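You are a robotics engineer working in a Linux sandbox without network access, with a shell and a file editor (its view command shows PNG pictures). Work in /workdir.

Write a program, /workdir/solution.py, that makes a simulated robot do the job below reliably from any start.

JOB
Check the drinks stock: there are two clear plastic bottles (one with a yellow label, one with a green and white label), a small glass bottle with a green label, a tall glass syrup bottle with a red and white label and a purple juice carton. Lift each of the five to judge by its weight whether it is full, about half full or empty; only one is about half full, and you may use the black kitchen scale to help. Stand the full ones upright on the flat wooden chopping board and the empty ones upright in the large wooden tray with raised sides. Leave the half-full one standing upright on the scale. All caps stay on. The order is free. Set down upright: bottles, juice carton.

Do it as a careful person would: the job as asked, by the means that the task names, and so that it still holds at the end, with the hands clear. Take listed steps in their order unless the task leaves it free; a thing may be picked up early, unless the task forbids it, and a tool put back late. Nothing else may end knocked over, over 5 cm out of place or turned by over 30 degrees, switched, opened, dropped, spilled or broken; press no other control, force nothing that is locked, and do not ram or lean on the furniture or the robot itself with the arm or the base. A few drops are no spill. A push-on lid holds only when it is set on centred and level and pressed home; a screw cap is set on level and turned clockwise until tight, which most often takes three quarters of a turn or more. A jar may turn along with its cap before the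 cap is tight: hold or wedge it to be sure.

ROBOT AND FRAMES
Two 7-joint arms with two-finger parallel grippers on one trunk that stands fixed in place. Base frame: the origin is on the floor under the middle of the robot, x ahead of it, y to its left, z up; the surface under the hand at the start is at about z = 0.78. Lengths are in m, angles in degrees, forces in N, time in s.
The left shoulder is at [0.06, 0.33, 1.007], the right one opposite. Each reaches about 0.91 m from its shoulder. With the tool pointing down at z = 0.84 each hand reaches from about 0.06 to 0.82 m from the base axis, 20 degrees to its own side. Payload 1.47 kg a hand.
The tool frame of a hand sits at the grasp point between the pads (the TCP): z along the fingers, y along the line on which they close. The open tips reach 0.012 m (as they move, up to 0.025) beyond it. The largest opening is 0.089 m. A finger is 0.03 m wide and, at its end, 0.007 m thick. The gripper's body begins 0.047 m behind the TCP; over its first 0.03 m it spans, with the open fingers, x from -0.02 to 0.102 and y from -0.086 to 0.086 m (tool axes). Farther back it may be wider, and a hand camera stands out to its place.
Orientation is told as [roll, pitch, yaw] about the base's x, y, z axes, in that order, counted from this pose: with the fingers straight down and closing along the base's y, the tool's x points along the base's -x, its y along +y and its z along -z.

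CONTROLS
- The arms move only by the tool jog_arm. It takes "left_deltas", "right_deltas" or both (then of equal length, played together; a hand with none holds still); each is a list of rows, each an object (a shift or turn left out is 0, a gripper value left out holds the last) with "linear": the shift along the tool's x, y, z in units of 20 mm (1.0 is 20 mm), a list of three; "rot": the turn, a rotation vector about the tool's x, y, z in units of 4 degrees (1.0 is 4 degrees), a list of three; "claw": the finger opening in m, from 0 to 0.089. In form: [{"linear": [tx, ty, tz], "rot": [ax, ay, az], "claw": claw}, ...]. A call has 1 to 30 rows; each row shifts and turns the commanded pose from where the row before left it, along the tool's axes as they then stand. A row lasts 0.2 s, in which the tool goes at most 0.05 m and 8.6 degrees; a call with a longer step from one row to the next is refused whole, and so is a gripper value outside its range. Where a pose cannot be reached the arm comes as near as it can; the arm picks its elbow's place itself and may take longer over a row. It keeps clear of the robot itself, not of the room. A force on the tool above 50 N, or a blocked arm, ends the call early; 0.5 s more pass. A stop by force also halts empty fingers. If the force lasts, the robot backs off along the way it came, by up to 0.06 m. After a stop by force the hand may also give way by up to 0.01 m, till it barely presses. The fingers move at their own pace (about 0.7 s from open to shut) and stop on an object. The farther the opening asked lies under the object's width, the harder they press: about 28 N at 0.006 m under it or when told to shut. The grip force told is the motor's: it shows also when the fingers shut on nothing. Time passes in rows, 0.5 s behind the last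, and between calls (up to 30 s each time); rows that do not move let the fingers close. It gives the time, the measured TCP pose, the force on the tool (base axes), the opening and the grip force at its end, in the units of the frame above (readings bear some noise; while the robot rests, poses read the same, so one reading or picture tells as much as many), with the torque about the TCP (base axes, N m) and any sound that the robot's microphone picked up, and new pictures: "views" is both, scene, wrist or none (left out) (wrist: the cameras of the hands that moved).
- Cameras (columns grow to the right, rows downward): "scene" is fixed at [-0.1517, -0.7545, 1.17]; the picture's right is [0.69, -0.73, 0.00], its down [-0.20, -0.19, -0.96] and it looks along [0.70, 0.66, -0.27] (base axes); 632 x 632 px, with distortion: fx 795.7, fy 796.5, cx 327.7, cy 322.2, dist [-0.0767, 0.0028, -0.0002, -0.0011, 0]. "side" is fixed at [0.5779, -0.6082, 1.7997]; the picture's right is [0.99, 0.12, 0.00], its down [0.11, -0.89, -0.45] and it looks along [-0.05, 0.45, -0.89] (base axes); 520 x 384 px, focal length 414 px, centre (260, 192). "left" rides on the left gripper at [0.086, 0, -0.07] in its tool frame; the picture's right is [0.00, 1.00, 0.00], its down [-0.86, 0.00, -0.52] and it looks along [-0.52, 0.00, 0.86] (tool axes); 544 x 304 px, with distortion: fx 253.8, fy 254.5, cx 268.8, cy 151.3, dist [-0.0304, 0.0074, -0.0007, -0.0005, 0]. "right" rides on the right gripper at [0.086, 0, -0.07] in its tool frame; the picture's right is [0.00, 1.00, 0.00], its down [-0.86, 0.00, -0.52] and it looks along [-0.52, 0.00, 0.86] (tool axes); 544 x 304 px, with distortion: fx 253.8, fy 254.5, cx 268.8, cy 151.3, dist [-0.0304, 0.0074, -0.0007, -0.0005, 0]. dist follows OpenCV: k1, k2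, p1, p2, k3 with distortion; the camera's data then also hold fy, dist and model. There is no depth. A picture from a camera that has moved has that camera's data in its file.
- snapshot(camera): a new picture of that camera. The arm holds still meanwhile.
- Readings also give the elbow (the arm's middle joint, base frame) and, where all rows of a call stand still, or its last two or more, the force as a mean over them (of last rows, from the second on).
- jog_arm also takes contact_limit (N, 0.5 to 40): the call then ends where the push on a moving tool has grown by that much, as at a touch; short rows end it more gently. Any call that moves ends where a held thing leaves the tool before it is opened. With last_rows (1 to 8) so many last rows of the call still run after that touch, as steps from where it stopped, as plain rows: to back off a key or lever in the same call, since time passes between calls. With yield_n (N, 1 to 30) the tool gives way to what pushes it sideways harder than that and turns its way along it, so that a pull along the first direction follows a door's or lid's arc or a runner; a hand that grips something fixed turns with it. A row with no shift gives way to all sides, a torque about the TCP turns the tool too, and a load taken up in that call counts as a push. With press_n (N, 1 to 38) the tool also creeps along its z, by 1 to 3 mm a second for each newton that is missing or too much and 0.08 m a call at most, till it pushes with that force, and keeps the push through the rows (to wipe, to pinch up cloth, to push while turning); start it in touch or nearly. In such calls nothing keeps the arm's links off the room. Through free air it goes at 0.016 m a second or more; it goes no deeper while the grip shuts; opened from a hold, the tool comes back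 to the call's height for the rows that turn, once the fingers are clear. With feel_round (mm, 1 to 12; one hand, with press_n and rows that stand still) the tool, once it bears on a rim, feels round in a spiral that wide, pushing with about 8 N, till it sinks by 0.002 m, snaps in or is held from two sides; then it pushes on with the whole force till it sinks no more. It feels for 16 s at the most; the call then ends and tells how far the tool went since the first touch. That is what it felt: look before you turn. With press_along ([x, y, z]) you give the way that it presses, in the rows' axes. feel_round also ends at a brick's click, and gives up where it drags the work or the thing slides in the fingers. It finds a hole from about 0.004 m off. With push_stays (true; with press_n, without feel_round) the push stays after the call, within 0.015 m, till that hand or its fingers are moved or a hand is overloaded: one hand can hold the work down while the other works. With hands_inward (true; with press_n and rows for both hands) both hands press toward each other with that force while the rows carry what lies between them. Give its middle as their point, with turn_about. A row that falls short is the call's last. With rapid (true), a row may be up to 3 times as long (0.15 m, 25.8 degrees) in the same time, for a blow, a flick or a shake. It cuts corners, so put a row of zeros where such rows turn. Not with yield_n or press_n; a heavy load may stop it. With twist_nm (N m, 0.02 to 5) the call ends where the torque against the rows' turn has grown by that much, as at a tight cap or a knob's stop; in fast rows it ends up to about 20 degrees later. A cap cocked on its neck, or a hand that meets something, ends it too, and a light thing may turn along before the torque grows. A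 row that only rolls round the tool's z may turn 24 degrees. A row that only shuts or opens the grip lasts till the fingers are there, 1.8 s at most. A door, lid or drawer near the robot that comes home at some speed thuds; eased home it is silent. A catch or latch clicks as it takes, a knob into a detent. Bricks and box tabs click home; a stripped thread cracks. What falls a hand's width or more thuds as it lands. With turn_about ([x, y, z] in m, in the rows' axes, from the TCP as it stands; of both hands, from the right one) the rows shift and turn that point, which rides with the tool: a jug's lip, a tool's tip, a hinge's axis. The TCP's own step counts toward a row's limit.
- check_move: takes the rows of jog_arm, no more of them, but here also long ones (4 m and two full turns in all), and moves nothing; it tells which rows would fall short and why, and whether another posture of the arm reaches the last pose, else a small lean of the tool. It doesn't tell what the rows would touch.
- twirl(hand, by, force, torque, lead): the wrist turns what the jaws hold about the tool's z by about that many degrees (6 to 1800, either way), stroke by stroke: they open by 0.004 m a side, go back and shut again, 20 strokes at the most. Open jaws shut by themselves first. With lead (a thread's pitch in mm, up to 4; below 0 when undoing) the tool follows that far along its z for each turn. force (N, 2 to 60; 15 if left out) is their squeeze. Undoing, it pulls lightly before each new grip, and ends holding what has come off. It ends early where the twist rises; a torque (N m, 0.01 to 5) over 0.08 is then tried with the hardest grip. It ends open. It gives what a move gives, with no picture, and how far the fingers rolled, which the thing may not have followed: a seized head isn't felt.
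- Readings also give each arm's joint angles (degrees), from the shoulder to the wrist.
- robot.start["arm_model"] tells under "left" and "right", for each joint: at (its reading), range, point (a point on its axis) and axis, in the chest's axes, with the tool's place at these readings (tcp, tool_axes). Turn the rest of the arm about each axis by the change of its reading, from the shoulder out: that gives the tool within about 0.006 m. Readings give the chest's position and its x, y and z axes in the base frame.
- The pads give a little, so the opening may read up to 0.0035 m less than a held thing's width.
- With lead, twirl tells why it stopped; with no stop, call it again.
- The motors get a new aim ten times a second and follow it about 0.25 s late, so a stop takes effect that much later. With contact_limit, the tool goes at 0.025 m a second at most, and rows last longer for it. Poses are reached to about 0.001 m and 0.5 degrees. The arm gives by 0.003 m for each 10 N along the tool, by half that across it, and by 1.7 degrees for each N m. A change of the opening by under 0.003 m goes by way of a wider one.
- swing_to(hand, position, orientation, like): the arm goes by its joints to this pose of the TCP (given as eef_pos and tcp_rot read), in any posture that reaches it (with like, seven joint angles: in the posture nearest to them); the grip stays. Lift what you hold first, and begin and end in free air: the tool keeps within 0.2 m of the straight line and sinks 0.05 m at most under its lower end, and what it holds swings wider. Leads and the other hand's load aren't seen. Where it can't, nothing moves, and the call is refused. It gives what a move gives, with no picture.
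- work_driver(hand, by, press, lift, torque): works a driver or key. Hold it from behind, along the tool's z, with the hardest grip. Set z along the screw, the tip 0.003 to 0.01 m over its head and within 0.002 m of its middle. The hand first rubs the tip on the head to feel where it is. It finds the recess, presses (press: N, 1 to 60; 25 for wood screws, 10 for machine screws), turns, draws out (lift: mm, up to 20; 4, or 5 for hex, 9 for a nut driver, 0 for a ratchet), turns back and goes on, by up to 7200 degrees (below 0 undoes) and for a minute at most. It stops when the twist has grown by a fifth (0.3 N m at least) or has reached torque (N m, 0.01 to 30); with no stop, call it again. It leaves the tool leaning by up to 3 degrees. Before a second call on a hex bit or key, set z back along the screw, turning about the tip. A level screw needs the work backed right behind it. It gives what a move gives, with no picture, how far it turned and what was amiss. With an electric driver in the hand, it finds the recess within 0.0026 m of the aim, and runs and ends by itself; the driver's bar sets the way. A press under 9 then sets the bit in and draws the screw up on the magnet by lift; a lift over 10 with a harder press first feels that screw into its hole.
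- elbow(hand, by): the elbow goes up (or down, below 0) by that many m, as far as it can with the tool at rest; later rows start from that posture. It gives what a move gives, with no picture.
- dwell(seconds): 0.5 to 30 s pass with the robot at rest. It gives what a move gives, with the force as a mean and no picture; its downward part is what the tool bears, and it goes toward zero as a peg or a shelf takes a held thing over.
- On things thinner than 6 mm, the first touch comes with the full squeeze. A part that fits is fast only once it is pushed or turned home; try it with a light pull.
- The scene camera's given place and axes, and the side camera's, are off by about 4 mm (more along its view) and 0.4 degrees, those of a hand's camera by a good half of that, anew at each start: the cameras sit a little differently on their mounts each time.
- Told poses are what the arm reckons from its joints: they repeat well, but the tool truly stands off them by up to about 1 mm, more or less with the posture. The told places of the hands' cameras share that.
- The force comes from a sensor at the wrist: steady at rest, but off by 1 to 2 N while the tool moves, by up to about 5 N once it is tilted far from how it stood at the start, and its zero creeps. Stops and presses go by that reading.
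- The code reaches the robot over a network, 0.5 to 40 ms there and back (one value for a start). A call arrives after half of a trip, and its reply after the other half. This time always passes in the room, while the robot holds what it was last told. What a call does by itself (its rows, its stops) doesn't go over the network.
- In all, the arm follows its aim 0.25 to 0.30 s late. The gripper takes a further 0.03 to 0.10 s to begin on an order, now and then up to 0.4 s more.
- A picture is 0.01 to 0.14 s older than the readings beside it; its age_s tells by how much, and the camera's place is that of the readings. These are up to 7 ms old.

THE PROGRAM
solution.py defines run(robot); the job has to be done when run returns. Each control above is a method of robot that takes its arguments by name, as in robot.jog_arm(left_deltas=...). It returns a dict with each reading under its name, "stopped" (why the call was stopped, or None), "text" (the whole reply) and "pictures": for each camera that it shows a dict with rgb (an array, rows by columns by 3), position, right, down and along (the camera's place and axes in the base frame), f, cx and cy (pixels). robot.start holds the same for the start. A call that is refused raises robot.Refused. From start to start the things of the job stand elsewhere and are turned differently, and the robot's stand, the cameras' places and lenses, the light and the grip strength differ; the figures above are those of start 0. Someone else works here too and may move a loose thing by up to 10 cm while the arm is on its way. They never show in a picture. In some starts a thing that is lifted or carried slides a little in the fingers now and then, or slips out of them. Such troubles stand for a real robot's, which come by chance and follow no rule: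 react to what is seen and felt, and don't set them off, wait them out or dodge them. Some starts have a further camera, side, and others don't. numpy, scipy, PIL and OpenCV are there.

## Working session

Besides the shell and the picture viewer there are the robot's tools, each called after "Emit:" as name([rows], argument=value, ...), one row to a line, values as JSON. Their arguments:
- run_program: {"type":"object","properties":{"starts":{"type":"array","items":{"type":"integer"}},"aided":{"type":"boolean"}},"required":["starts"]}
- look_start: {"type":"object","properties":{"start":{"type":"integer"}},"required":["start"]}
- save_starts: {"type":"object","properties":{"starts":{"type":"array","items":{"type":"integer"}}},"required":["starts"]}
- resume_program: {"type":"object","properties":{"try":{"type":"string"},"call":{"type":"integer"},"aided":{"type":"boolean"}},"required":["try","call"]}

Start 0 reads:
t: 0.0
left_eef_pos: [0.379, 0.0978, 1.0855]
left_tcp_rot: [0.1, -0.1, -0.1]
left_contact_force: [0.0, 0.0, 0.0]
left_moment: [0.0, 0.0, 0.0]
left_finger_gap: 0.0889
left_gripper_force: 0.1
left_joint angles: [44.2, -16.3, -6.8, 114.2, -2.1, 82.1, -142.1]
left_elbow: [0.041, 0.357, 1.303]
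right_eef_pos: [0.3629, -0.1473, 1.1606]
right_tcp_rot: [0.0, 0.0, 0.0]
right_contact_force: [0.0, 0.0, 0.0]
right_moment: [0.0, 0.0, 0.0]
right_finger_gap: 0.0889
right_gripper_force: 0.0
right_joint angles: [57.4, -22.7, -19.2, 105.8, -7.3, 95.8, -141.1]
right_elbow: [0.0378, -0.396, 1.296]
chest position: [-0.0, -0.0, 1.007]
chest axes: [[1.0, -0.0002, 0.0], [0.0002, 1.0, 0.0], [0.0, 0.0, 1.0]]
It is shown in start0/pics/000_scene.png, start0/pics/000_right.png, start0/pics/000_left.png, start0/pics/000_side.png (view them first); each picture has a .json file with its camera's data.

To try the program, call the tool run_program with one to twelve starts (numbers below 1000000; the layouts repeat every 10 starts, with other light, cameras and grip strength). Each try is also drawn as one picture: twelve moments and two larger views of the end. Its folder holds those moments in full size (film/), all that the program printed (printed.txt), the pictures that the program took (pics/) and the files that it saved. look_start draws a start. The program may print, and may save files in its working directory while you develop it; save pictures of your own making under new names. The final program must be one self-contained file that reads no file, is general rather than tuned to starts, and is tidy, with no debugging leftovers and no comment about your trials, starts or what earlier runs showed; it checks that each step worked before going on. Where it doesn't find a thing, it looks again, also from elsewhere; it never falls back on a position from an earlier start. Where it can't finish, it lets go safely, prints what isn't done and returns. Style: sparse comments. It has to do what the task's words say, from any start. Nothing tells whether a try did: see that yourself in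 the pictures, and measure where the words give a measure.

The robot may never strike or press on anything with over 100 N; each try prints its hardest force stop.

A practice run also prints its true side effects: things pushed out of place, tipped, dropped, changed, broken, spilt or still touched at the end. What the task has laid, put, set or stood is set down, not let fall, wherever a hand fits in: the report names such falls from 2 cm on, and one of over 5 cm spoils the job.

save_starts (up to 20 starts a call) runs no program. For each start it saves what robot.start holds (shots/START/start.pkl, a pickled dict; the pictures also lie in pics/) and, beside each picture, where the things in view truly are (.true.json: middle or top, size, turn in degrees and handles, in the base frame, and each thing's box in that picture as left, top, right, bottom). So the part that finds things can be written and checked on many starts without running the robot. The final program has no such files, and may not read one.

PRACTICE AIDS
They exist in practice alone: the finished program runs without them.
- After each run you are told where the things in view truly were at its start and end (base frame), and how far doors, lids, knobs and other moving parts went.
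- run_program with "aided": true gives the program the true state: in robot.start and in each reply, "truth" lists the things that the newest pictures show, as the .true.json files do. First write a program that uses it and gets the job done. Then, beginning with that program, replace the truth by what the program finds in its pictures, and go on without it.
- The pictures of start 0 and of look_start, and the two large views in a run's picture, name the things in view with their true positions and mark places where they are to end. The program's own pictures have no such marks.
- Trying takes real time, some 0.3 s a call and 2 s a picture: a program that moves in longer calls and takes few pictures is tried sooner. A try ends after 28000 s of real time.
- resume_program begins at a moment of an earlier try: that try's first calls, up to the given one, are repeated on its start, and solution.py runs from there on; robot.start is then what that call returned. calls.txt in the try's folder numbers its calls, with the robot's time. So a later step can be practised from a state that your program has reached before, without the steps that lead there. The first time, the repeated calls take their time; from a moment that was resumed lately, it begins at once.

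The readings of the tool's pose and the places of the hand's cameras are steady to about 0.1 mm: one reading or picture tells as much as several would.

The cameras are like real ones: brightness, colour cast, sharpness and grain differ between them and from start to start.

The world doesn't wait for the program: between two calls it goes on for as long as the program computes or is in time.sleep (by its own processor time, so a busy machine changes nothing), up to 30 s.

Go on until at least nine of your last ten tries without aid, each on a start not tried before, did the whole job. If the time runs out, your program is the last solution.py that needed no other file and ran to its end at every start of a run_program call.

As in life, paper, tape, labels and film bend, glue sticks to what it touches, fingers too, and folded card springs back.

```bash
cd /workdir; ls -laR . | head -50; cat start0/pics/*.json; nproc; free -g; python3 -c "import numpy, scipy, cv2, PIL; print(numpy.__version__, scipy.__version__, cv2.__version__)"; pip list 2>/dev/null
```

```text
.:
total 16
drwxr-xr-x  4 agent agent 4096 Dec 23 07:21 .
drwxr-xr-x 22 root  root  4096 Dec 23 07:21 ..
drwxr-xr-x  2 agent agent 4096 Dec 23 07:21 pics
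drwxr-xr-x  3 agent agent 4096 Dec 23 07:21 start0

./pics:
total 8
drwxr-xr-x 2 agent agent 4096 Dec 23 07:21 .
drwxr-xr-x 4 agent agent 4096 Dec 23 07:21 ..

./start0:
total 12
drwxr-xr-x 3 agent agent 4096 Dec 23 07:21 .
drwxr-xr-x 4 agent agent 4096 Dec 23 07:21 ..
drwxr-xr-x 2 agent agent 4096 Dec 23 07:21 pics

./start0/pics:
total 1412
drwxr-xr-x 2 agent agent   4096 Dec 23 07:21 .
drwxr-xr-x 3 agent agent   4096 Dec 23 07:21 ..
-rw-r--r-- 1 agent agent    275 Jan  1  1970 000_left.json
-rw-r--r-- 1 agent agent 270583 Jan  1  1970 000_left.png
-rw-r--r-- 1 agent agent    277 Jan  1  1970 000_right.json
-rw-r--r-- 1 agent agent 280587 Jan  1  1970 000_right.png
-rw-r--r-- 1 agent agent    277 Jan  1  1970 000_scene.json
-rw-r--r-- 1 agent agent 520207 Jan  1  1970 000_scene.png
-rw-r--r-- 1 agent agent    197 Jan  1  1970 000_side.json
-rw-r--r-- 1 agent agent 338785 Jan  1  1970 000_side.png
{"position": [0.2937, 0.0982, 1.1555], "right": [0.0022, 1.0, 0.0023], "down": [0.8556, -0.0031, 0.5176], "along": [0.5176, 0.0009, -0.8556], "f": 253.8, "cx": 268.8, "cy": 151.3, "fy": 254.5, "dist": [-0.0304, 0.0074, -0.0007, -0.0005, 0], "model": "radial", "age_s": 0.021}{"position": [0.2773, -0.1462, 1.2306], "right": [0.0013, 1.0, 0.0007], "down": [0.8562, -0.0015, 0.5166], "along": [0.5166, -0.0001, -0.8562], "f": 253.8, "cx": 268.8, "cy": 151.3, "fy": 254.5, "dist": [-0.0304, 0.0074, -0.0007, -0.0005, 0], "model": "radial", "age_s": 0.038}{"position": [-0.1517, -0.7545, 1.17], "right": [0.6886, -0.7252, 0.0], "down": [-0.1954, -0.1855, -0.963], "along": [0.6983, 0.6631, -0.2694], "f": 795.7, "cx": 327.7, "cy": 322.2, "fy": 796.5, "dist": [-0.0767, 0.0028, -0.0002, -0.0011, 0], "model": "radial", "age_s": 0.023}{"position": [0.5779, -0.6082, 1.7997], "right": [0.9928, 0.1196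, 0.0], "down": [0.1068, -0.8859, -0.4513], "along": [-0.054, 0.4481, -0.8924], "f": 413.8, "cx": 260.0, "cy": 192.0, "age_s": 0.029}2
               total        used        free      shared  buff/cache   available
Mem:               3           0           3           0           0           3
Swap:              0           0           0
2.3.5 1.16.1 4.12.0
```

View /workdir/start0/pics/000_scene.png

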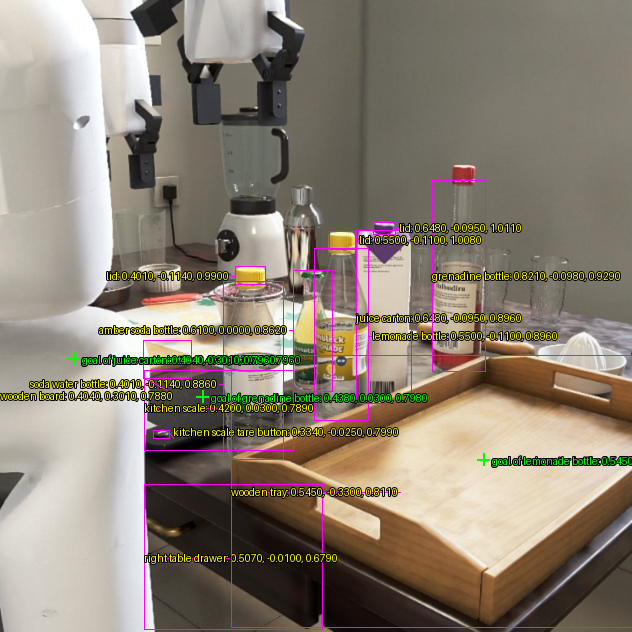

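View /workdir/start0/pics/000_side.png

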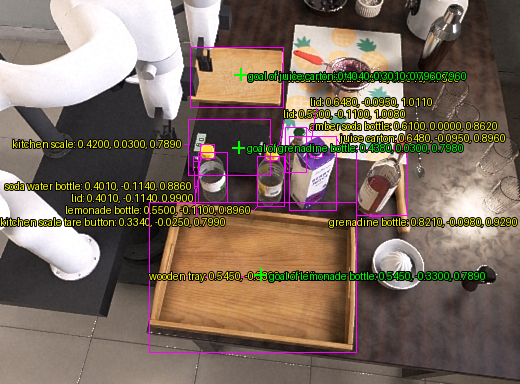

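View /workdir/start0/pics/000_left.png

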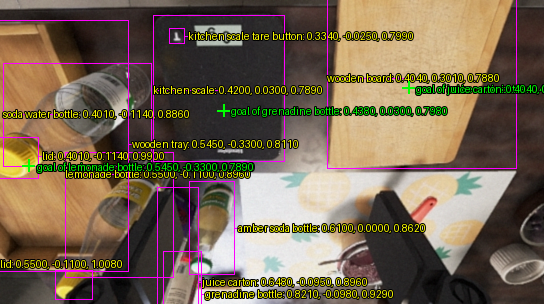

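View /workdir/start0/pics/000_right.png

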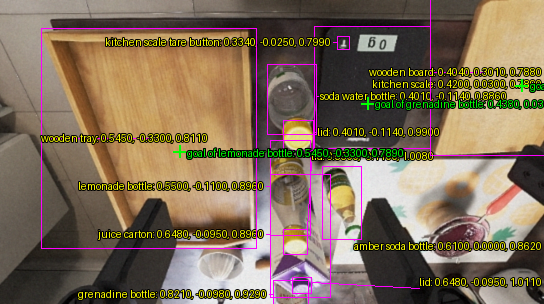

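Emit:
save_starts(starts=[0,1,2,3,4,5,6,7,8,9,10,11,12,13,14,15,16,17,18,19])

```text
shots/0: start.pkl, pics/000_scene.true.json, pics/000_right.true.json, pics/000_left.true.json, pics/000_side.true.json
shots/1: start.pkl, pics/000_scene.true.json, pics/000_right.true.json, pics/000_left.true.json, pics/000_side.true.json
shots/2: start.pkl, pics/000_scene.true.json, pics/000_right.true.json, pics/000_left.true.json, pics/000_side.true.json
shots/3: start.pkl, pics/000_scene.true.json, pics/000_right.true.json, pics/000_left.true.json, pics/000_side.true.json
shots/4: start.pkl, pics/000_scene.true.json, pics/000_right.true.json, pics/000_left.true.json, pics/000_side.true.json
shots/5: start.pkl, pics/000_scene.true.json, pics/000_right.true.json, pics/000_left.true.json, pics/000_side.true.json
shots/6: start.pkl, pics/000_scene.true.json, pics/000_right.true.json, pics/000_left.true.json, pics/000_side.true.json
shots/7: start.pkl, pics/000_scene.true.json, pics/000_right.true.json, pics/000_left.true.json, pics/000_side.true.json
shots/8: start.pkl, pics/000_scene.true.json, pics/000_right.true.json, pics/000_left.true.json, pics/000_side.true.json
shots/9: start.pkl, pics/000_scene.true.json, pics/000_right.true.json, pics/000_left.true.json, pics/000_side.true.json
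shots/10: start.pkl, pics/000_scene.true.json, pics/000_right.true.json, pics/000_left.true.json, pics/000_side.true.json
shots/11: start.pkl, pics/000_scene.true.json, pics/000_right.true.json, pics/000_left.true.json, pics/000_side.true.json
shots/12: start.pkl, pics/000_scene.true.json, pics/000_right.true.json, pics/000_left.true.json, pics/000_side.true.json
shots/13: start.pkl, pics/000_scene.true.json, pics/000_right.true.json, pics/000_left.true.json, pics/000_side.true.json
shots/14: start.pkl, pics/000_scene.true.json, pics/000_right.true.json, pics/000_left.true.json, pics/000_side.true.json
shots/15: start.pkl, pics/000_scene.true.json, pics/000_right.true.json, pics/000_left.true.json, pics/000_side.true.json
shots/16: start.pkl, pics/000_scene.true.json, pics/000_right.true.json, pics/000_left.true.json, pics/000_side.true.json
shots/17: start.pkl, pics/000_scene.true.json, pics/000_right.true.json, pics/000_left.true.json, pics/000_side.true.json
shots/18: start.pkl, pics/000_scene.true.json, pics/000_right.true.json, pics/000_left.true.json, pics/000_side.true.json
shots/19: start.pkl, pics/000_scene.true.json, pics/000_right.true.json, pics/000_left.true.json, pics/000_side.true.json
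```

```bash
cd /workdir; ls -la shots/0 shots/0/pics; cat shots/0/pics/000_side.true.json; echo; cat shots/0/pics/000_scene.true.json; python3 -c "
import pickle
d=pickle.load(open('shots/0/start.pkl','rb'))
for k,v in d.items():
    if k=='pictures':
        for c,p in v.items(): print(c,{a:(b if a!='rgb' else b.shape) for a,b in p.items()})
    else: print(k,':',v)
"
```

```text
shots/0:
total 2744
drwxr-xr-x  3 agent agent    4096 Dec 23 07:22 .
drwxr-xr-x 22 agent agent    4096 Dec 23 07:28 ..
drwxr-xr-x  2 agent agent    4096 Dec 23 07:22 pics
-rw-r--r--  1 agent agent 2794912 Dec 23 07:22 start.pkl

shots/0/pics:
total 1396
drwxr-xr-x 2 agent agent   4096 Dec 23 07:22 .
drwxr-xr-x 3 agent agent   4096 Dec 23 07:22 ..
-rw-r--r-- 1 agent agent    275 Jan  1  1970 000_left.json
-rw-r--r-- 1 agent agent 258972 Jan  1  1970 000_left.png
-rw-r--r-- 1 agent agent   2596 Jan  1  1970 000_left.true.json
-rw-r--r-- 1 agent agent    277 Jan  1  1970 000_right.json
-rw-r--r-- 1 agent agent 270505 Jan  1  1970 000_right.png
-rw-r--r-- 1 agent agent   2630 Jan  1  1970 000_right.true.json
-rw-r--r-- 1 agent agent    277 Jan  1  1970 000_scene.json
-rw-r--r-- 1 agent agent 511792 Jan  1  1970 000_scene.png
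-rw-r--r-- 1 agent agent   2666 Jan  1  1970 000_scene.true.json
-rw-r--r-- 1 agent agent    197 Jan  1  1970 000_side.json
-rw-r--r-- 1 agent agent 335971 Jan  1  1970 000_side.png
-rw-r--r-- 1 agent agent   2636 Jan  1  1970 000_side.true.json
{"time_s": 0.0, "things": [{"name": "soda water bottle", "centre": [0.401, -0.114, 0.886], "size": [0.064, 0.064, 0.213], "yaw": 114.0, "tilt": 0, "foot_top_z": [0.78, 0.993], "box": [198, 152, 227, 202]}, {"name": "tray", "top": [0.545, -0.33, 0.789], "size": [0.428, 0.278], "yaw": 0.0}, {"name": "lemonade bottle", "centre": [0.55, -0.11, 0.896], "size": [0.066, 0.066, 0.233], "yaw": -90.0, "tilt": 0, "foot_top_z": [0.78, 1.013], "box": [257, 156, 284, 206]}, {"name": "amber soda bottle", "centre": [0.61, 0.0, 0.862], "size": [0.054, 0.054, 0.165], "yaw": -90.0, "tilt": 0, "foot_top_z": [0.78, 0.945], "box": [285, 127, 306, 172]}, {"name": "board", "top": [0.404, 0.301, 0.796], "size": [0.258, 0.198], "yaw": 3.0}, {"name": "juice carton", "centre": [0.648, -0.095, 0.896], "size": [0.069, 0.069, 0.233], "yaw": 41.0, "tilt": 0, "foot_top_z": [0.78, 1.013], "box": [289, 136, 336, 210]}, {"name": "grenadine bottle", "centre": [0.821, -0.098, 0.929], "size": [0.072, 0.072, 0.298], "yaw": 98.0, "tilt": 0, "foot_top_z": [0.78, 1.078], "box": [356, 149, 407, 215]}, {"name": "kitchen scale pan", "top": [0.438, 0.03, 0.798], "size": [0.146, 0.14], "yaw": -90.0}, {"name": "lid", "centre": [0.401, -0.114, 0.99], "size": [0.032, 0.032, 0.013], "yaw": 114.0, "tilt": 0, "foot_top_z": [0.983, 0.996], "box": [200, 144, 214, 158]}, {"name": "lid", "centre": [0.55, -0.11, 1.008], "size": [0.032, 0.032, 0.016], "yaw": -90.0, "tilt": 0, "foot_top_z": [1.0, 1.016], "box": [265, 145, 279, 160]}, {"name": "kitchen scale", "centre": [0.42, 0.03, 0.789],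 "size": [0.17, 0.22, 0.018], "yaw": -90.0, "tilt": 0, "foot_top_z": [0.78, 0.798], "box": [188, 119, 270, 175]}, {"name": "kitchen scale tare button", "centre": [0.334, -0.025, 0.799], "handles": [[0.334, -0.025, 0.801]], "moves": "slides", "axis": [0.0, 0.0, -1.0], "now": -0.0, "shut_open": [0.0, 0.002], "box": [193, 156, 200, 161]}, {"name": "lid", "centre": [0.648, -0.095, 1.011], "size": [0.027, 0.027, 0.011], "yaw": 41.0, "tilt": 0, "foot_top_z": [1.005, 1.016], "box": [310, 145, 322, 157]}, {"name": "wooden board", "centre": [0.404, 0.301, 0.788], "size": [0.28, 0.22, 0.016], "yaw": 3.0, "tilt": 0, "foot_top_z": [0.78, 0.796], "box": [190, 47, 283, 107]}, {"name": "right table drawer", "centre": [0.507, -0.01, 0.679], "handles": [[0.308, -0.01, 0.696]], "moves": "slides", "axis": [-1.0, 0.0, 0.0], "now": 0.0, "shut_open": [0.0, 0.32]}, {"name": "wooden tray", "centre": [0.545, -0.33, 0.811], "size": [0.46, 0.31, 0.062], "yaw": 0.0, "tilt": 0, "foot_top_z": [0.78, 0.842], "handles": [[0.32, -0.33, 0.836], [0.769, -0.33, 0.836]], "box": [149, 202, 356, 352]}]}
{"time_s": 0.0, "things": [{"name": "soda water bottle", "centre": [0.401, -0.114, 0.886], "size": [0.064, 0.064, 0.213], "yaw": 114.0, "tilt": 0, "foot_top_z": [0.78, 0.993], "box": [223, 281, 283, 459]}, {"name": "tray", "top": [0.545, -0.33, 0.789], "size": [0.428, 0.278], "yaw": 0.0}, {"name": "lemonade bottle", "centre": [0.55, -0.11, 0.896], "size": [0.066, 0.066, 0.233], "yaw": -90.0, "tilt": 0, "foot_top_z": [0.78, 1.013], "box": [314, 248, 368, 420]}, {"name": "amber soda bottle", "centre": [0.61, 0.0, 0.862], "size": [0.054, 0.054, 0.165], "yaw": -90.0, "tilt": 0, "foot_top_z": [0.78, 0.945], "box": [293, 270, 332, 391]}, {"name": "board", "top": [0.404, 0.301, 0.796], "size": [0.258, 0.198], "yaw":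 3.0}, {"name": "juice carton", "centre": [0.648, -0.095, 0.896], "size": [0.069, 0.069, 0.233], "yaw": 41.0, "tilt": 0, "foot_top_z": [0.78, 1.013], "box": [356, 230, 411, 403]}, {"name": "grenadine bottle", "centre": [0.821, -0.098, 0.929], "size": [0.072, 0.072, 0.298], "yaw": 98.0, "tilt": 0, "foot_top_z": [0.78, 1.078], "box": [432, 180, 485, 371]}, {"name": "kitchen scale pan", "top": [0.438, 0.03, 0.798], "size": [0.146, 0.14], "yaw": -90.0}, {"name": "lid", "centre": [0.401, -0.114, 0.99], "size": [0.032, 0.032, 0.013], "yaw": 114.0, "tilt": 0, "foot_top_z": [0.983, 0.996], "box": [235, 266, 265, 284]}, {"name": "lid", "centre": [0.55, -0.11, 1.008], "size": [0.032, 0.032, 0.016], "yaw": -90.0, "tilt": 0, "foot_top_z": [1.0, 1.016], "box": [329, 231, 355, 249]}, {"name": "kitchen scale", "centre": [0.42, 0.03, 0.789], "size": [0.17, 0.22, 0.018], "yaw": -90.0, "tilt": 0, "foot_top_z": [0.78, 0.798], "box": [144, 370, 293, 450]}, {"name": "kitchen scale tare button", "centre": [0.334, -0.025, 0.799], "handles": [[0.334, -0.025, 0.801]], "moves": "slides", "axis": [0.0, 0.0, -1.0], "now": -0.0, "shut_open": [0.0, 0.002], "box": [153, 430, 169, 438]}, {"name": "lid", "centre": [0.648, -0.095, 1.011], "size": [0.027, 0.027, 0.011], "yaw": 41.0, "tilt": 0, "foot_top_z": [1.005, 1.016], "box": [373, 222, 395, 234]}, {"name": "wooden board", "centre": [0.404, 0.301, 0.788], "size": [0.28, 0.22, 0.016], "yaw": 3.0, "tilt": 0, "foot_top_z": [0.78, 0.796], "box": [143, 340, 191, 378]}, {"name": "right table drawer", "centre": [0.507, -0.01, 0.679], "handles": [[0.308, -0.01, 0.696]], "moves": "slides", "axis": [-1.0, 0.0, 0.0], "now": 0.0, "shut_open": [0.0, 0.32], "box": [144, 484, 322, 629]}, {"name": "wooden tray", "centre": [0.545, -0.33, 0.811], "size": [0.46, 0.31, 0.062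], "yaw": 0.0, "tilt": 0, "foot_top_z": [0.78, 0.842], "handles": [[0.32, -0.33, 0.836], [0.769, -0.33, 0.836]], "box": [231, 355, 659, 627]}]}stopped : None
text : t: 0.0
left_eef_pos: [0.379, 0.0978, 1.0855]
left_tcp_rot: [0.1, -0.1, -0.1]
left_contact_force: [0.0, 0.0, 0.0]
left_moment: [0.0, 0.0, 0.0]
left_finger_gap: 0.0889
left_gripper_force: 0.1
left_joint angles: [44.2, -16.3, -6.8, 114.2, -2.1, 82.1, -142.1]
left_elbow: [0.041, 0.357, 1.303]
right_eef_pos: [0.3629, -0.1473, 1.1606]
right_tcp_rot: [0.0, 0.0, 0.0]
right_contact_force: [0.0, 0.0, 0.0]
right_moment: [0.0, 0.0, 0.0]
right_finger_gap: 0.0889
right_gripper_force: 0.0
right_joint angles: [57.4, -22.7, -19.2, 105.8, -7.3, 95.8, -141.1]
right_elbow: [0.0378, -0.396, 1.296]
chest position: [-0.0, -0.0, 1.007]
chest axes: [[1.0, -0.0002, 0.0], [0.0002, 1.0, 0.0], [0.0, 0.0, 1.0]]
t : 0.0
left_eef_pos : [0.379, 0.0978, 1.0855]
left_tcp_rot : [0.1, -0.1, -0.1]
left_contact_force : [0.0, 0.0, 0.0]
left_moment : [0.0, 0.0, 0.0]
left_finger_gap : 0.0889
left_gripper_force : 0.1
left_joint angles : [44.2, -16.3, -6.8, 114.2, -2.1, 82.1, -142.1]
left_elbow : [0.041, 0.357, 1.303]
right_eef_pos : [0.3629, -0.1473, 1.1606]
right_tcp_rot : [0.0, 0.0, 0.0]
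right_contact_force : [0.0, 0.0, 0.0]
right_moment : [0.0, 0.0, 0.0]
right_finger_gap : 0.0889
right_gripper_force : 0.0
right_joint angles : [57.4, -22.7, -19.2, 105.8, -7.3, 95.8, -141.1]
right_elbow : [0.0378, -0.396, 1.296]
chest position : [-0.0, -0.0, 1.007]
chest axes : [[1.0, -0.0002, 0.0], [0.0002, 1.0, 0.0], [0.0, 0.0, 1.0]]
scene {'position': array([-0.1517, -0.7545,  1.17  ]), 'right': array([ 0.6886, -0.7252,  0.    ]), 'down': array([-0.1954, -0.1855, -0.963 ]), 'along': array([ 0.6983,  0.6631, -0.2694]), 'f': 795.7, 'cx': 327.7, 'cy': 322.2, 'fy': 796.5, 'dist': array([-0.0767,  0.0028, -0.0002, -0.0011,  0.    ]), 'model': 'radial', 'age_s': 0.023, 'rgb': (632, 632, 3)}
right {'position': array([ 0.2773, -0.1462,  1.2306]), 'right': array([1.3e-03, 1.0e+00, 7.0e-04]), 'down': array([ 0.8562, -0.0015,  0.5166]), 'along': array([ 5.166e-01, -1.000e-04, -8.562e-01]), 'f': 253.8, 'cx': 268.8, 'cy': 151.3, 'fy': 254.5, 'dist': array([-0.0304,  0.0074, -0.0007, -0.0005,  0.    ]), 'model': 'radial', 'age_s': 0.038, 'rgb': (304, 544, 3)}
left {'position': array([0.2937, 0.0982, 1.1555]), 'right': array([0.0022, 1.    , 0.0023]), 'down': array([ 0.8556, -0.0031,  0.5176]), 'along': array([ 0.5176,  0.0009, -0.8556]), 'f': 253.8, 'cx': 268.8, 'cy': 151.3, 'fy': 254.5, 'dist': array([-0.0304,  0.0074, -0.0007, -0.0005,  0.    ]), 'model': 'radial', 'age_s': 0.021, 'rgb': (304, 544, 3)}
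side {'position': array([ 0.5779, -0.6082,  1.7997]), 'right': array([0.9928, 0.1196, 0.    ]), 'down': array([ 0.1068, -0.8859, -0.4513]), 'along': array([-0.054 ,  0.4481, -0.8924]), 'f': 413.8, 'cx': 260.0, 'cy': 192.0, 'age_s': 0.029, 'rgb': (384, 520, 3)}
arm_model : {'left': {'at': [44.19, -16.33, -6.82, 114.16, -2.07, 82.09, -142.13], 'range': [[-175.0, 175.0], [-116.0, 118.0], [-175.0, 175.0], [-3.0, 181.0], [-175.0, 175.0], [-95.0, 178.0], [-175.0, 175.0]], 'point': [[0.06, 0.33, 0.0], [0.06, 0.33, 0.0], [0.0009, 0.3874, 0.2812], [0.0411, 0.357, 0.2958], [0.3188, 0.1441, 0.3253], [0.3188, 0.1441, 0.3253], [0.3789, 0.0976, 0.2283]], 'axis': [[0.0, 0.0, -1.0], [0.697, 0.717, 0.0], [0.2016, -0.196, -0.9597], [0.6104, 0.7914, -0.0334], [-0.7814, 0.6086, 0.138], [0.6147, 0.7888, 0.0024], [-0.0012, -0.0021, 1.0]], 'slides': [False, False, False, False, False, False, False], 'tcp': [0.379, 0.0979, 0.0785], 'tool_axes': [[-1.0, 0.001, -0.0012], [0.001, 1.0, 0.0021], [0.0012, 0.0021, -1.0]]}, 'right': {'at': [57.38, -22.74, -19.17, 105.77, -7.32, 95.77, -141.12], 'range': [[-175.0, 175.0], [-116.0, 118.0], [-175.0, 175.0], [-3.0, 181.0], [-175.0, 175.0], [-95.0, 178.0], [-175.0, 175.0]], 'point': [[0.06, -0.33, 0.0], [0.06, -0.33, 0.0], [-0.001, -0.4254, 0.2702], [0.0381, -0.3962, 0.2894], [0.3037, -0.1949, 0.4004], [0.3037, -0.1949, 0.4004], [0.3629, -0.1472, 0.3034]], 'axis': [[0.0, 0.0, 1.0], [-0.8423, 0.5391, 0.0], [-0.2083, -0.3255, 0.9223], [-0.6323, 0.7643, 0.1269], [0.7748, 0.6242, 0.1007], [-0.6274, 0.7787, 0.0001], [0.0001, 0.0002, -1.0]], 'slides': [False, False, False, False, False, False, False], 'tcp': [0.3629, -0.1472, 0.1536], 'tool_axes': [[-1.0, 0.0003, -0.0001], [0.0003, 1.0, 0.0002], [0.0001, 0.0002, -1.0]]}}
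```

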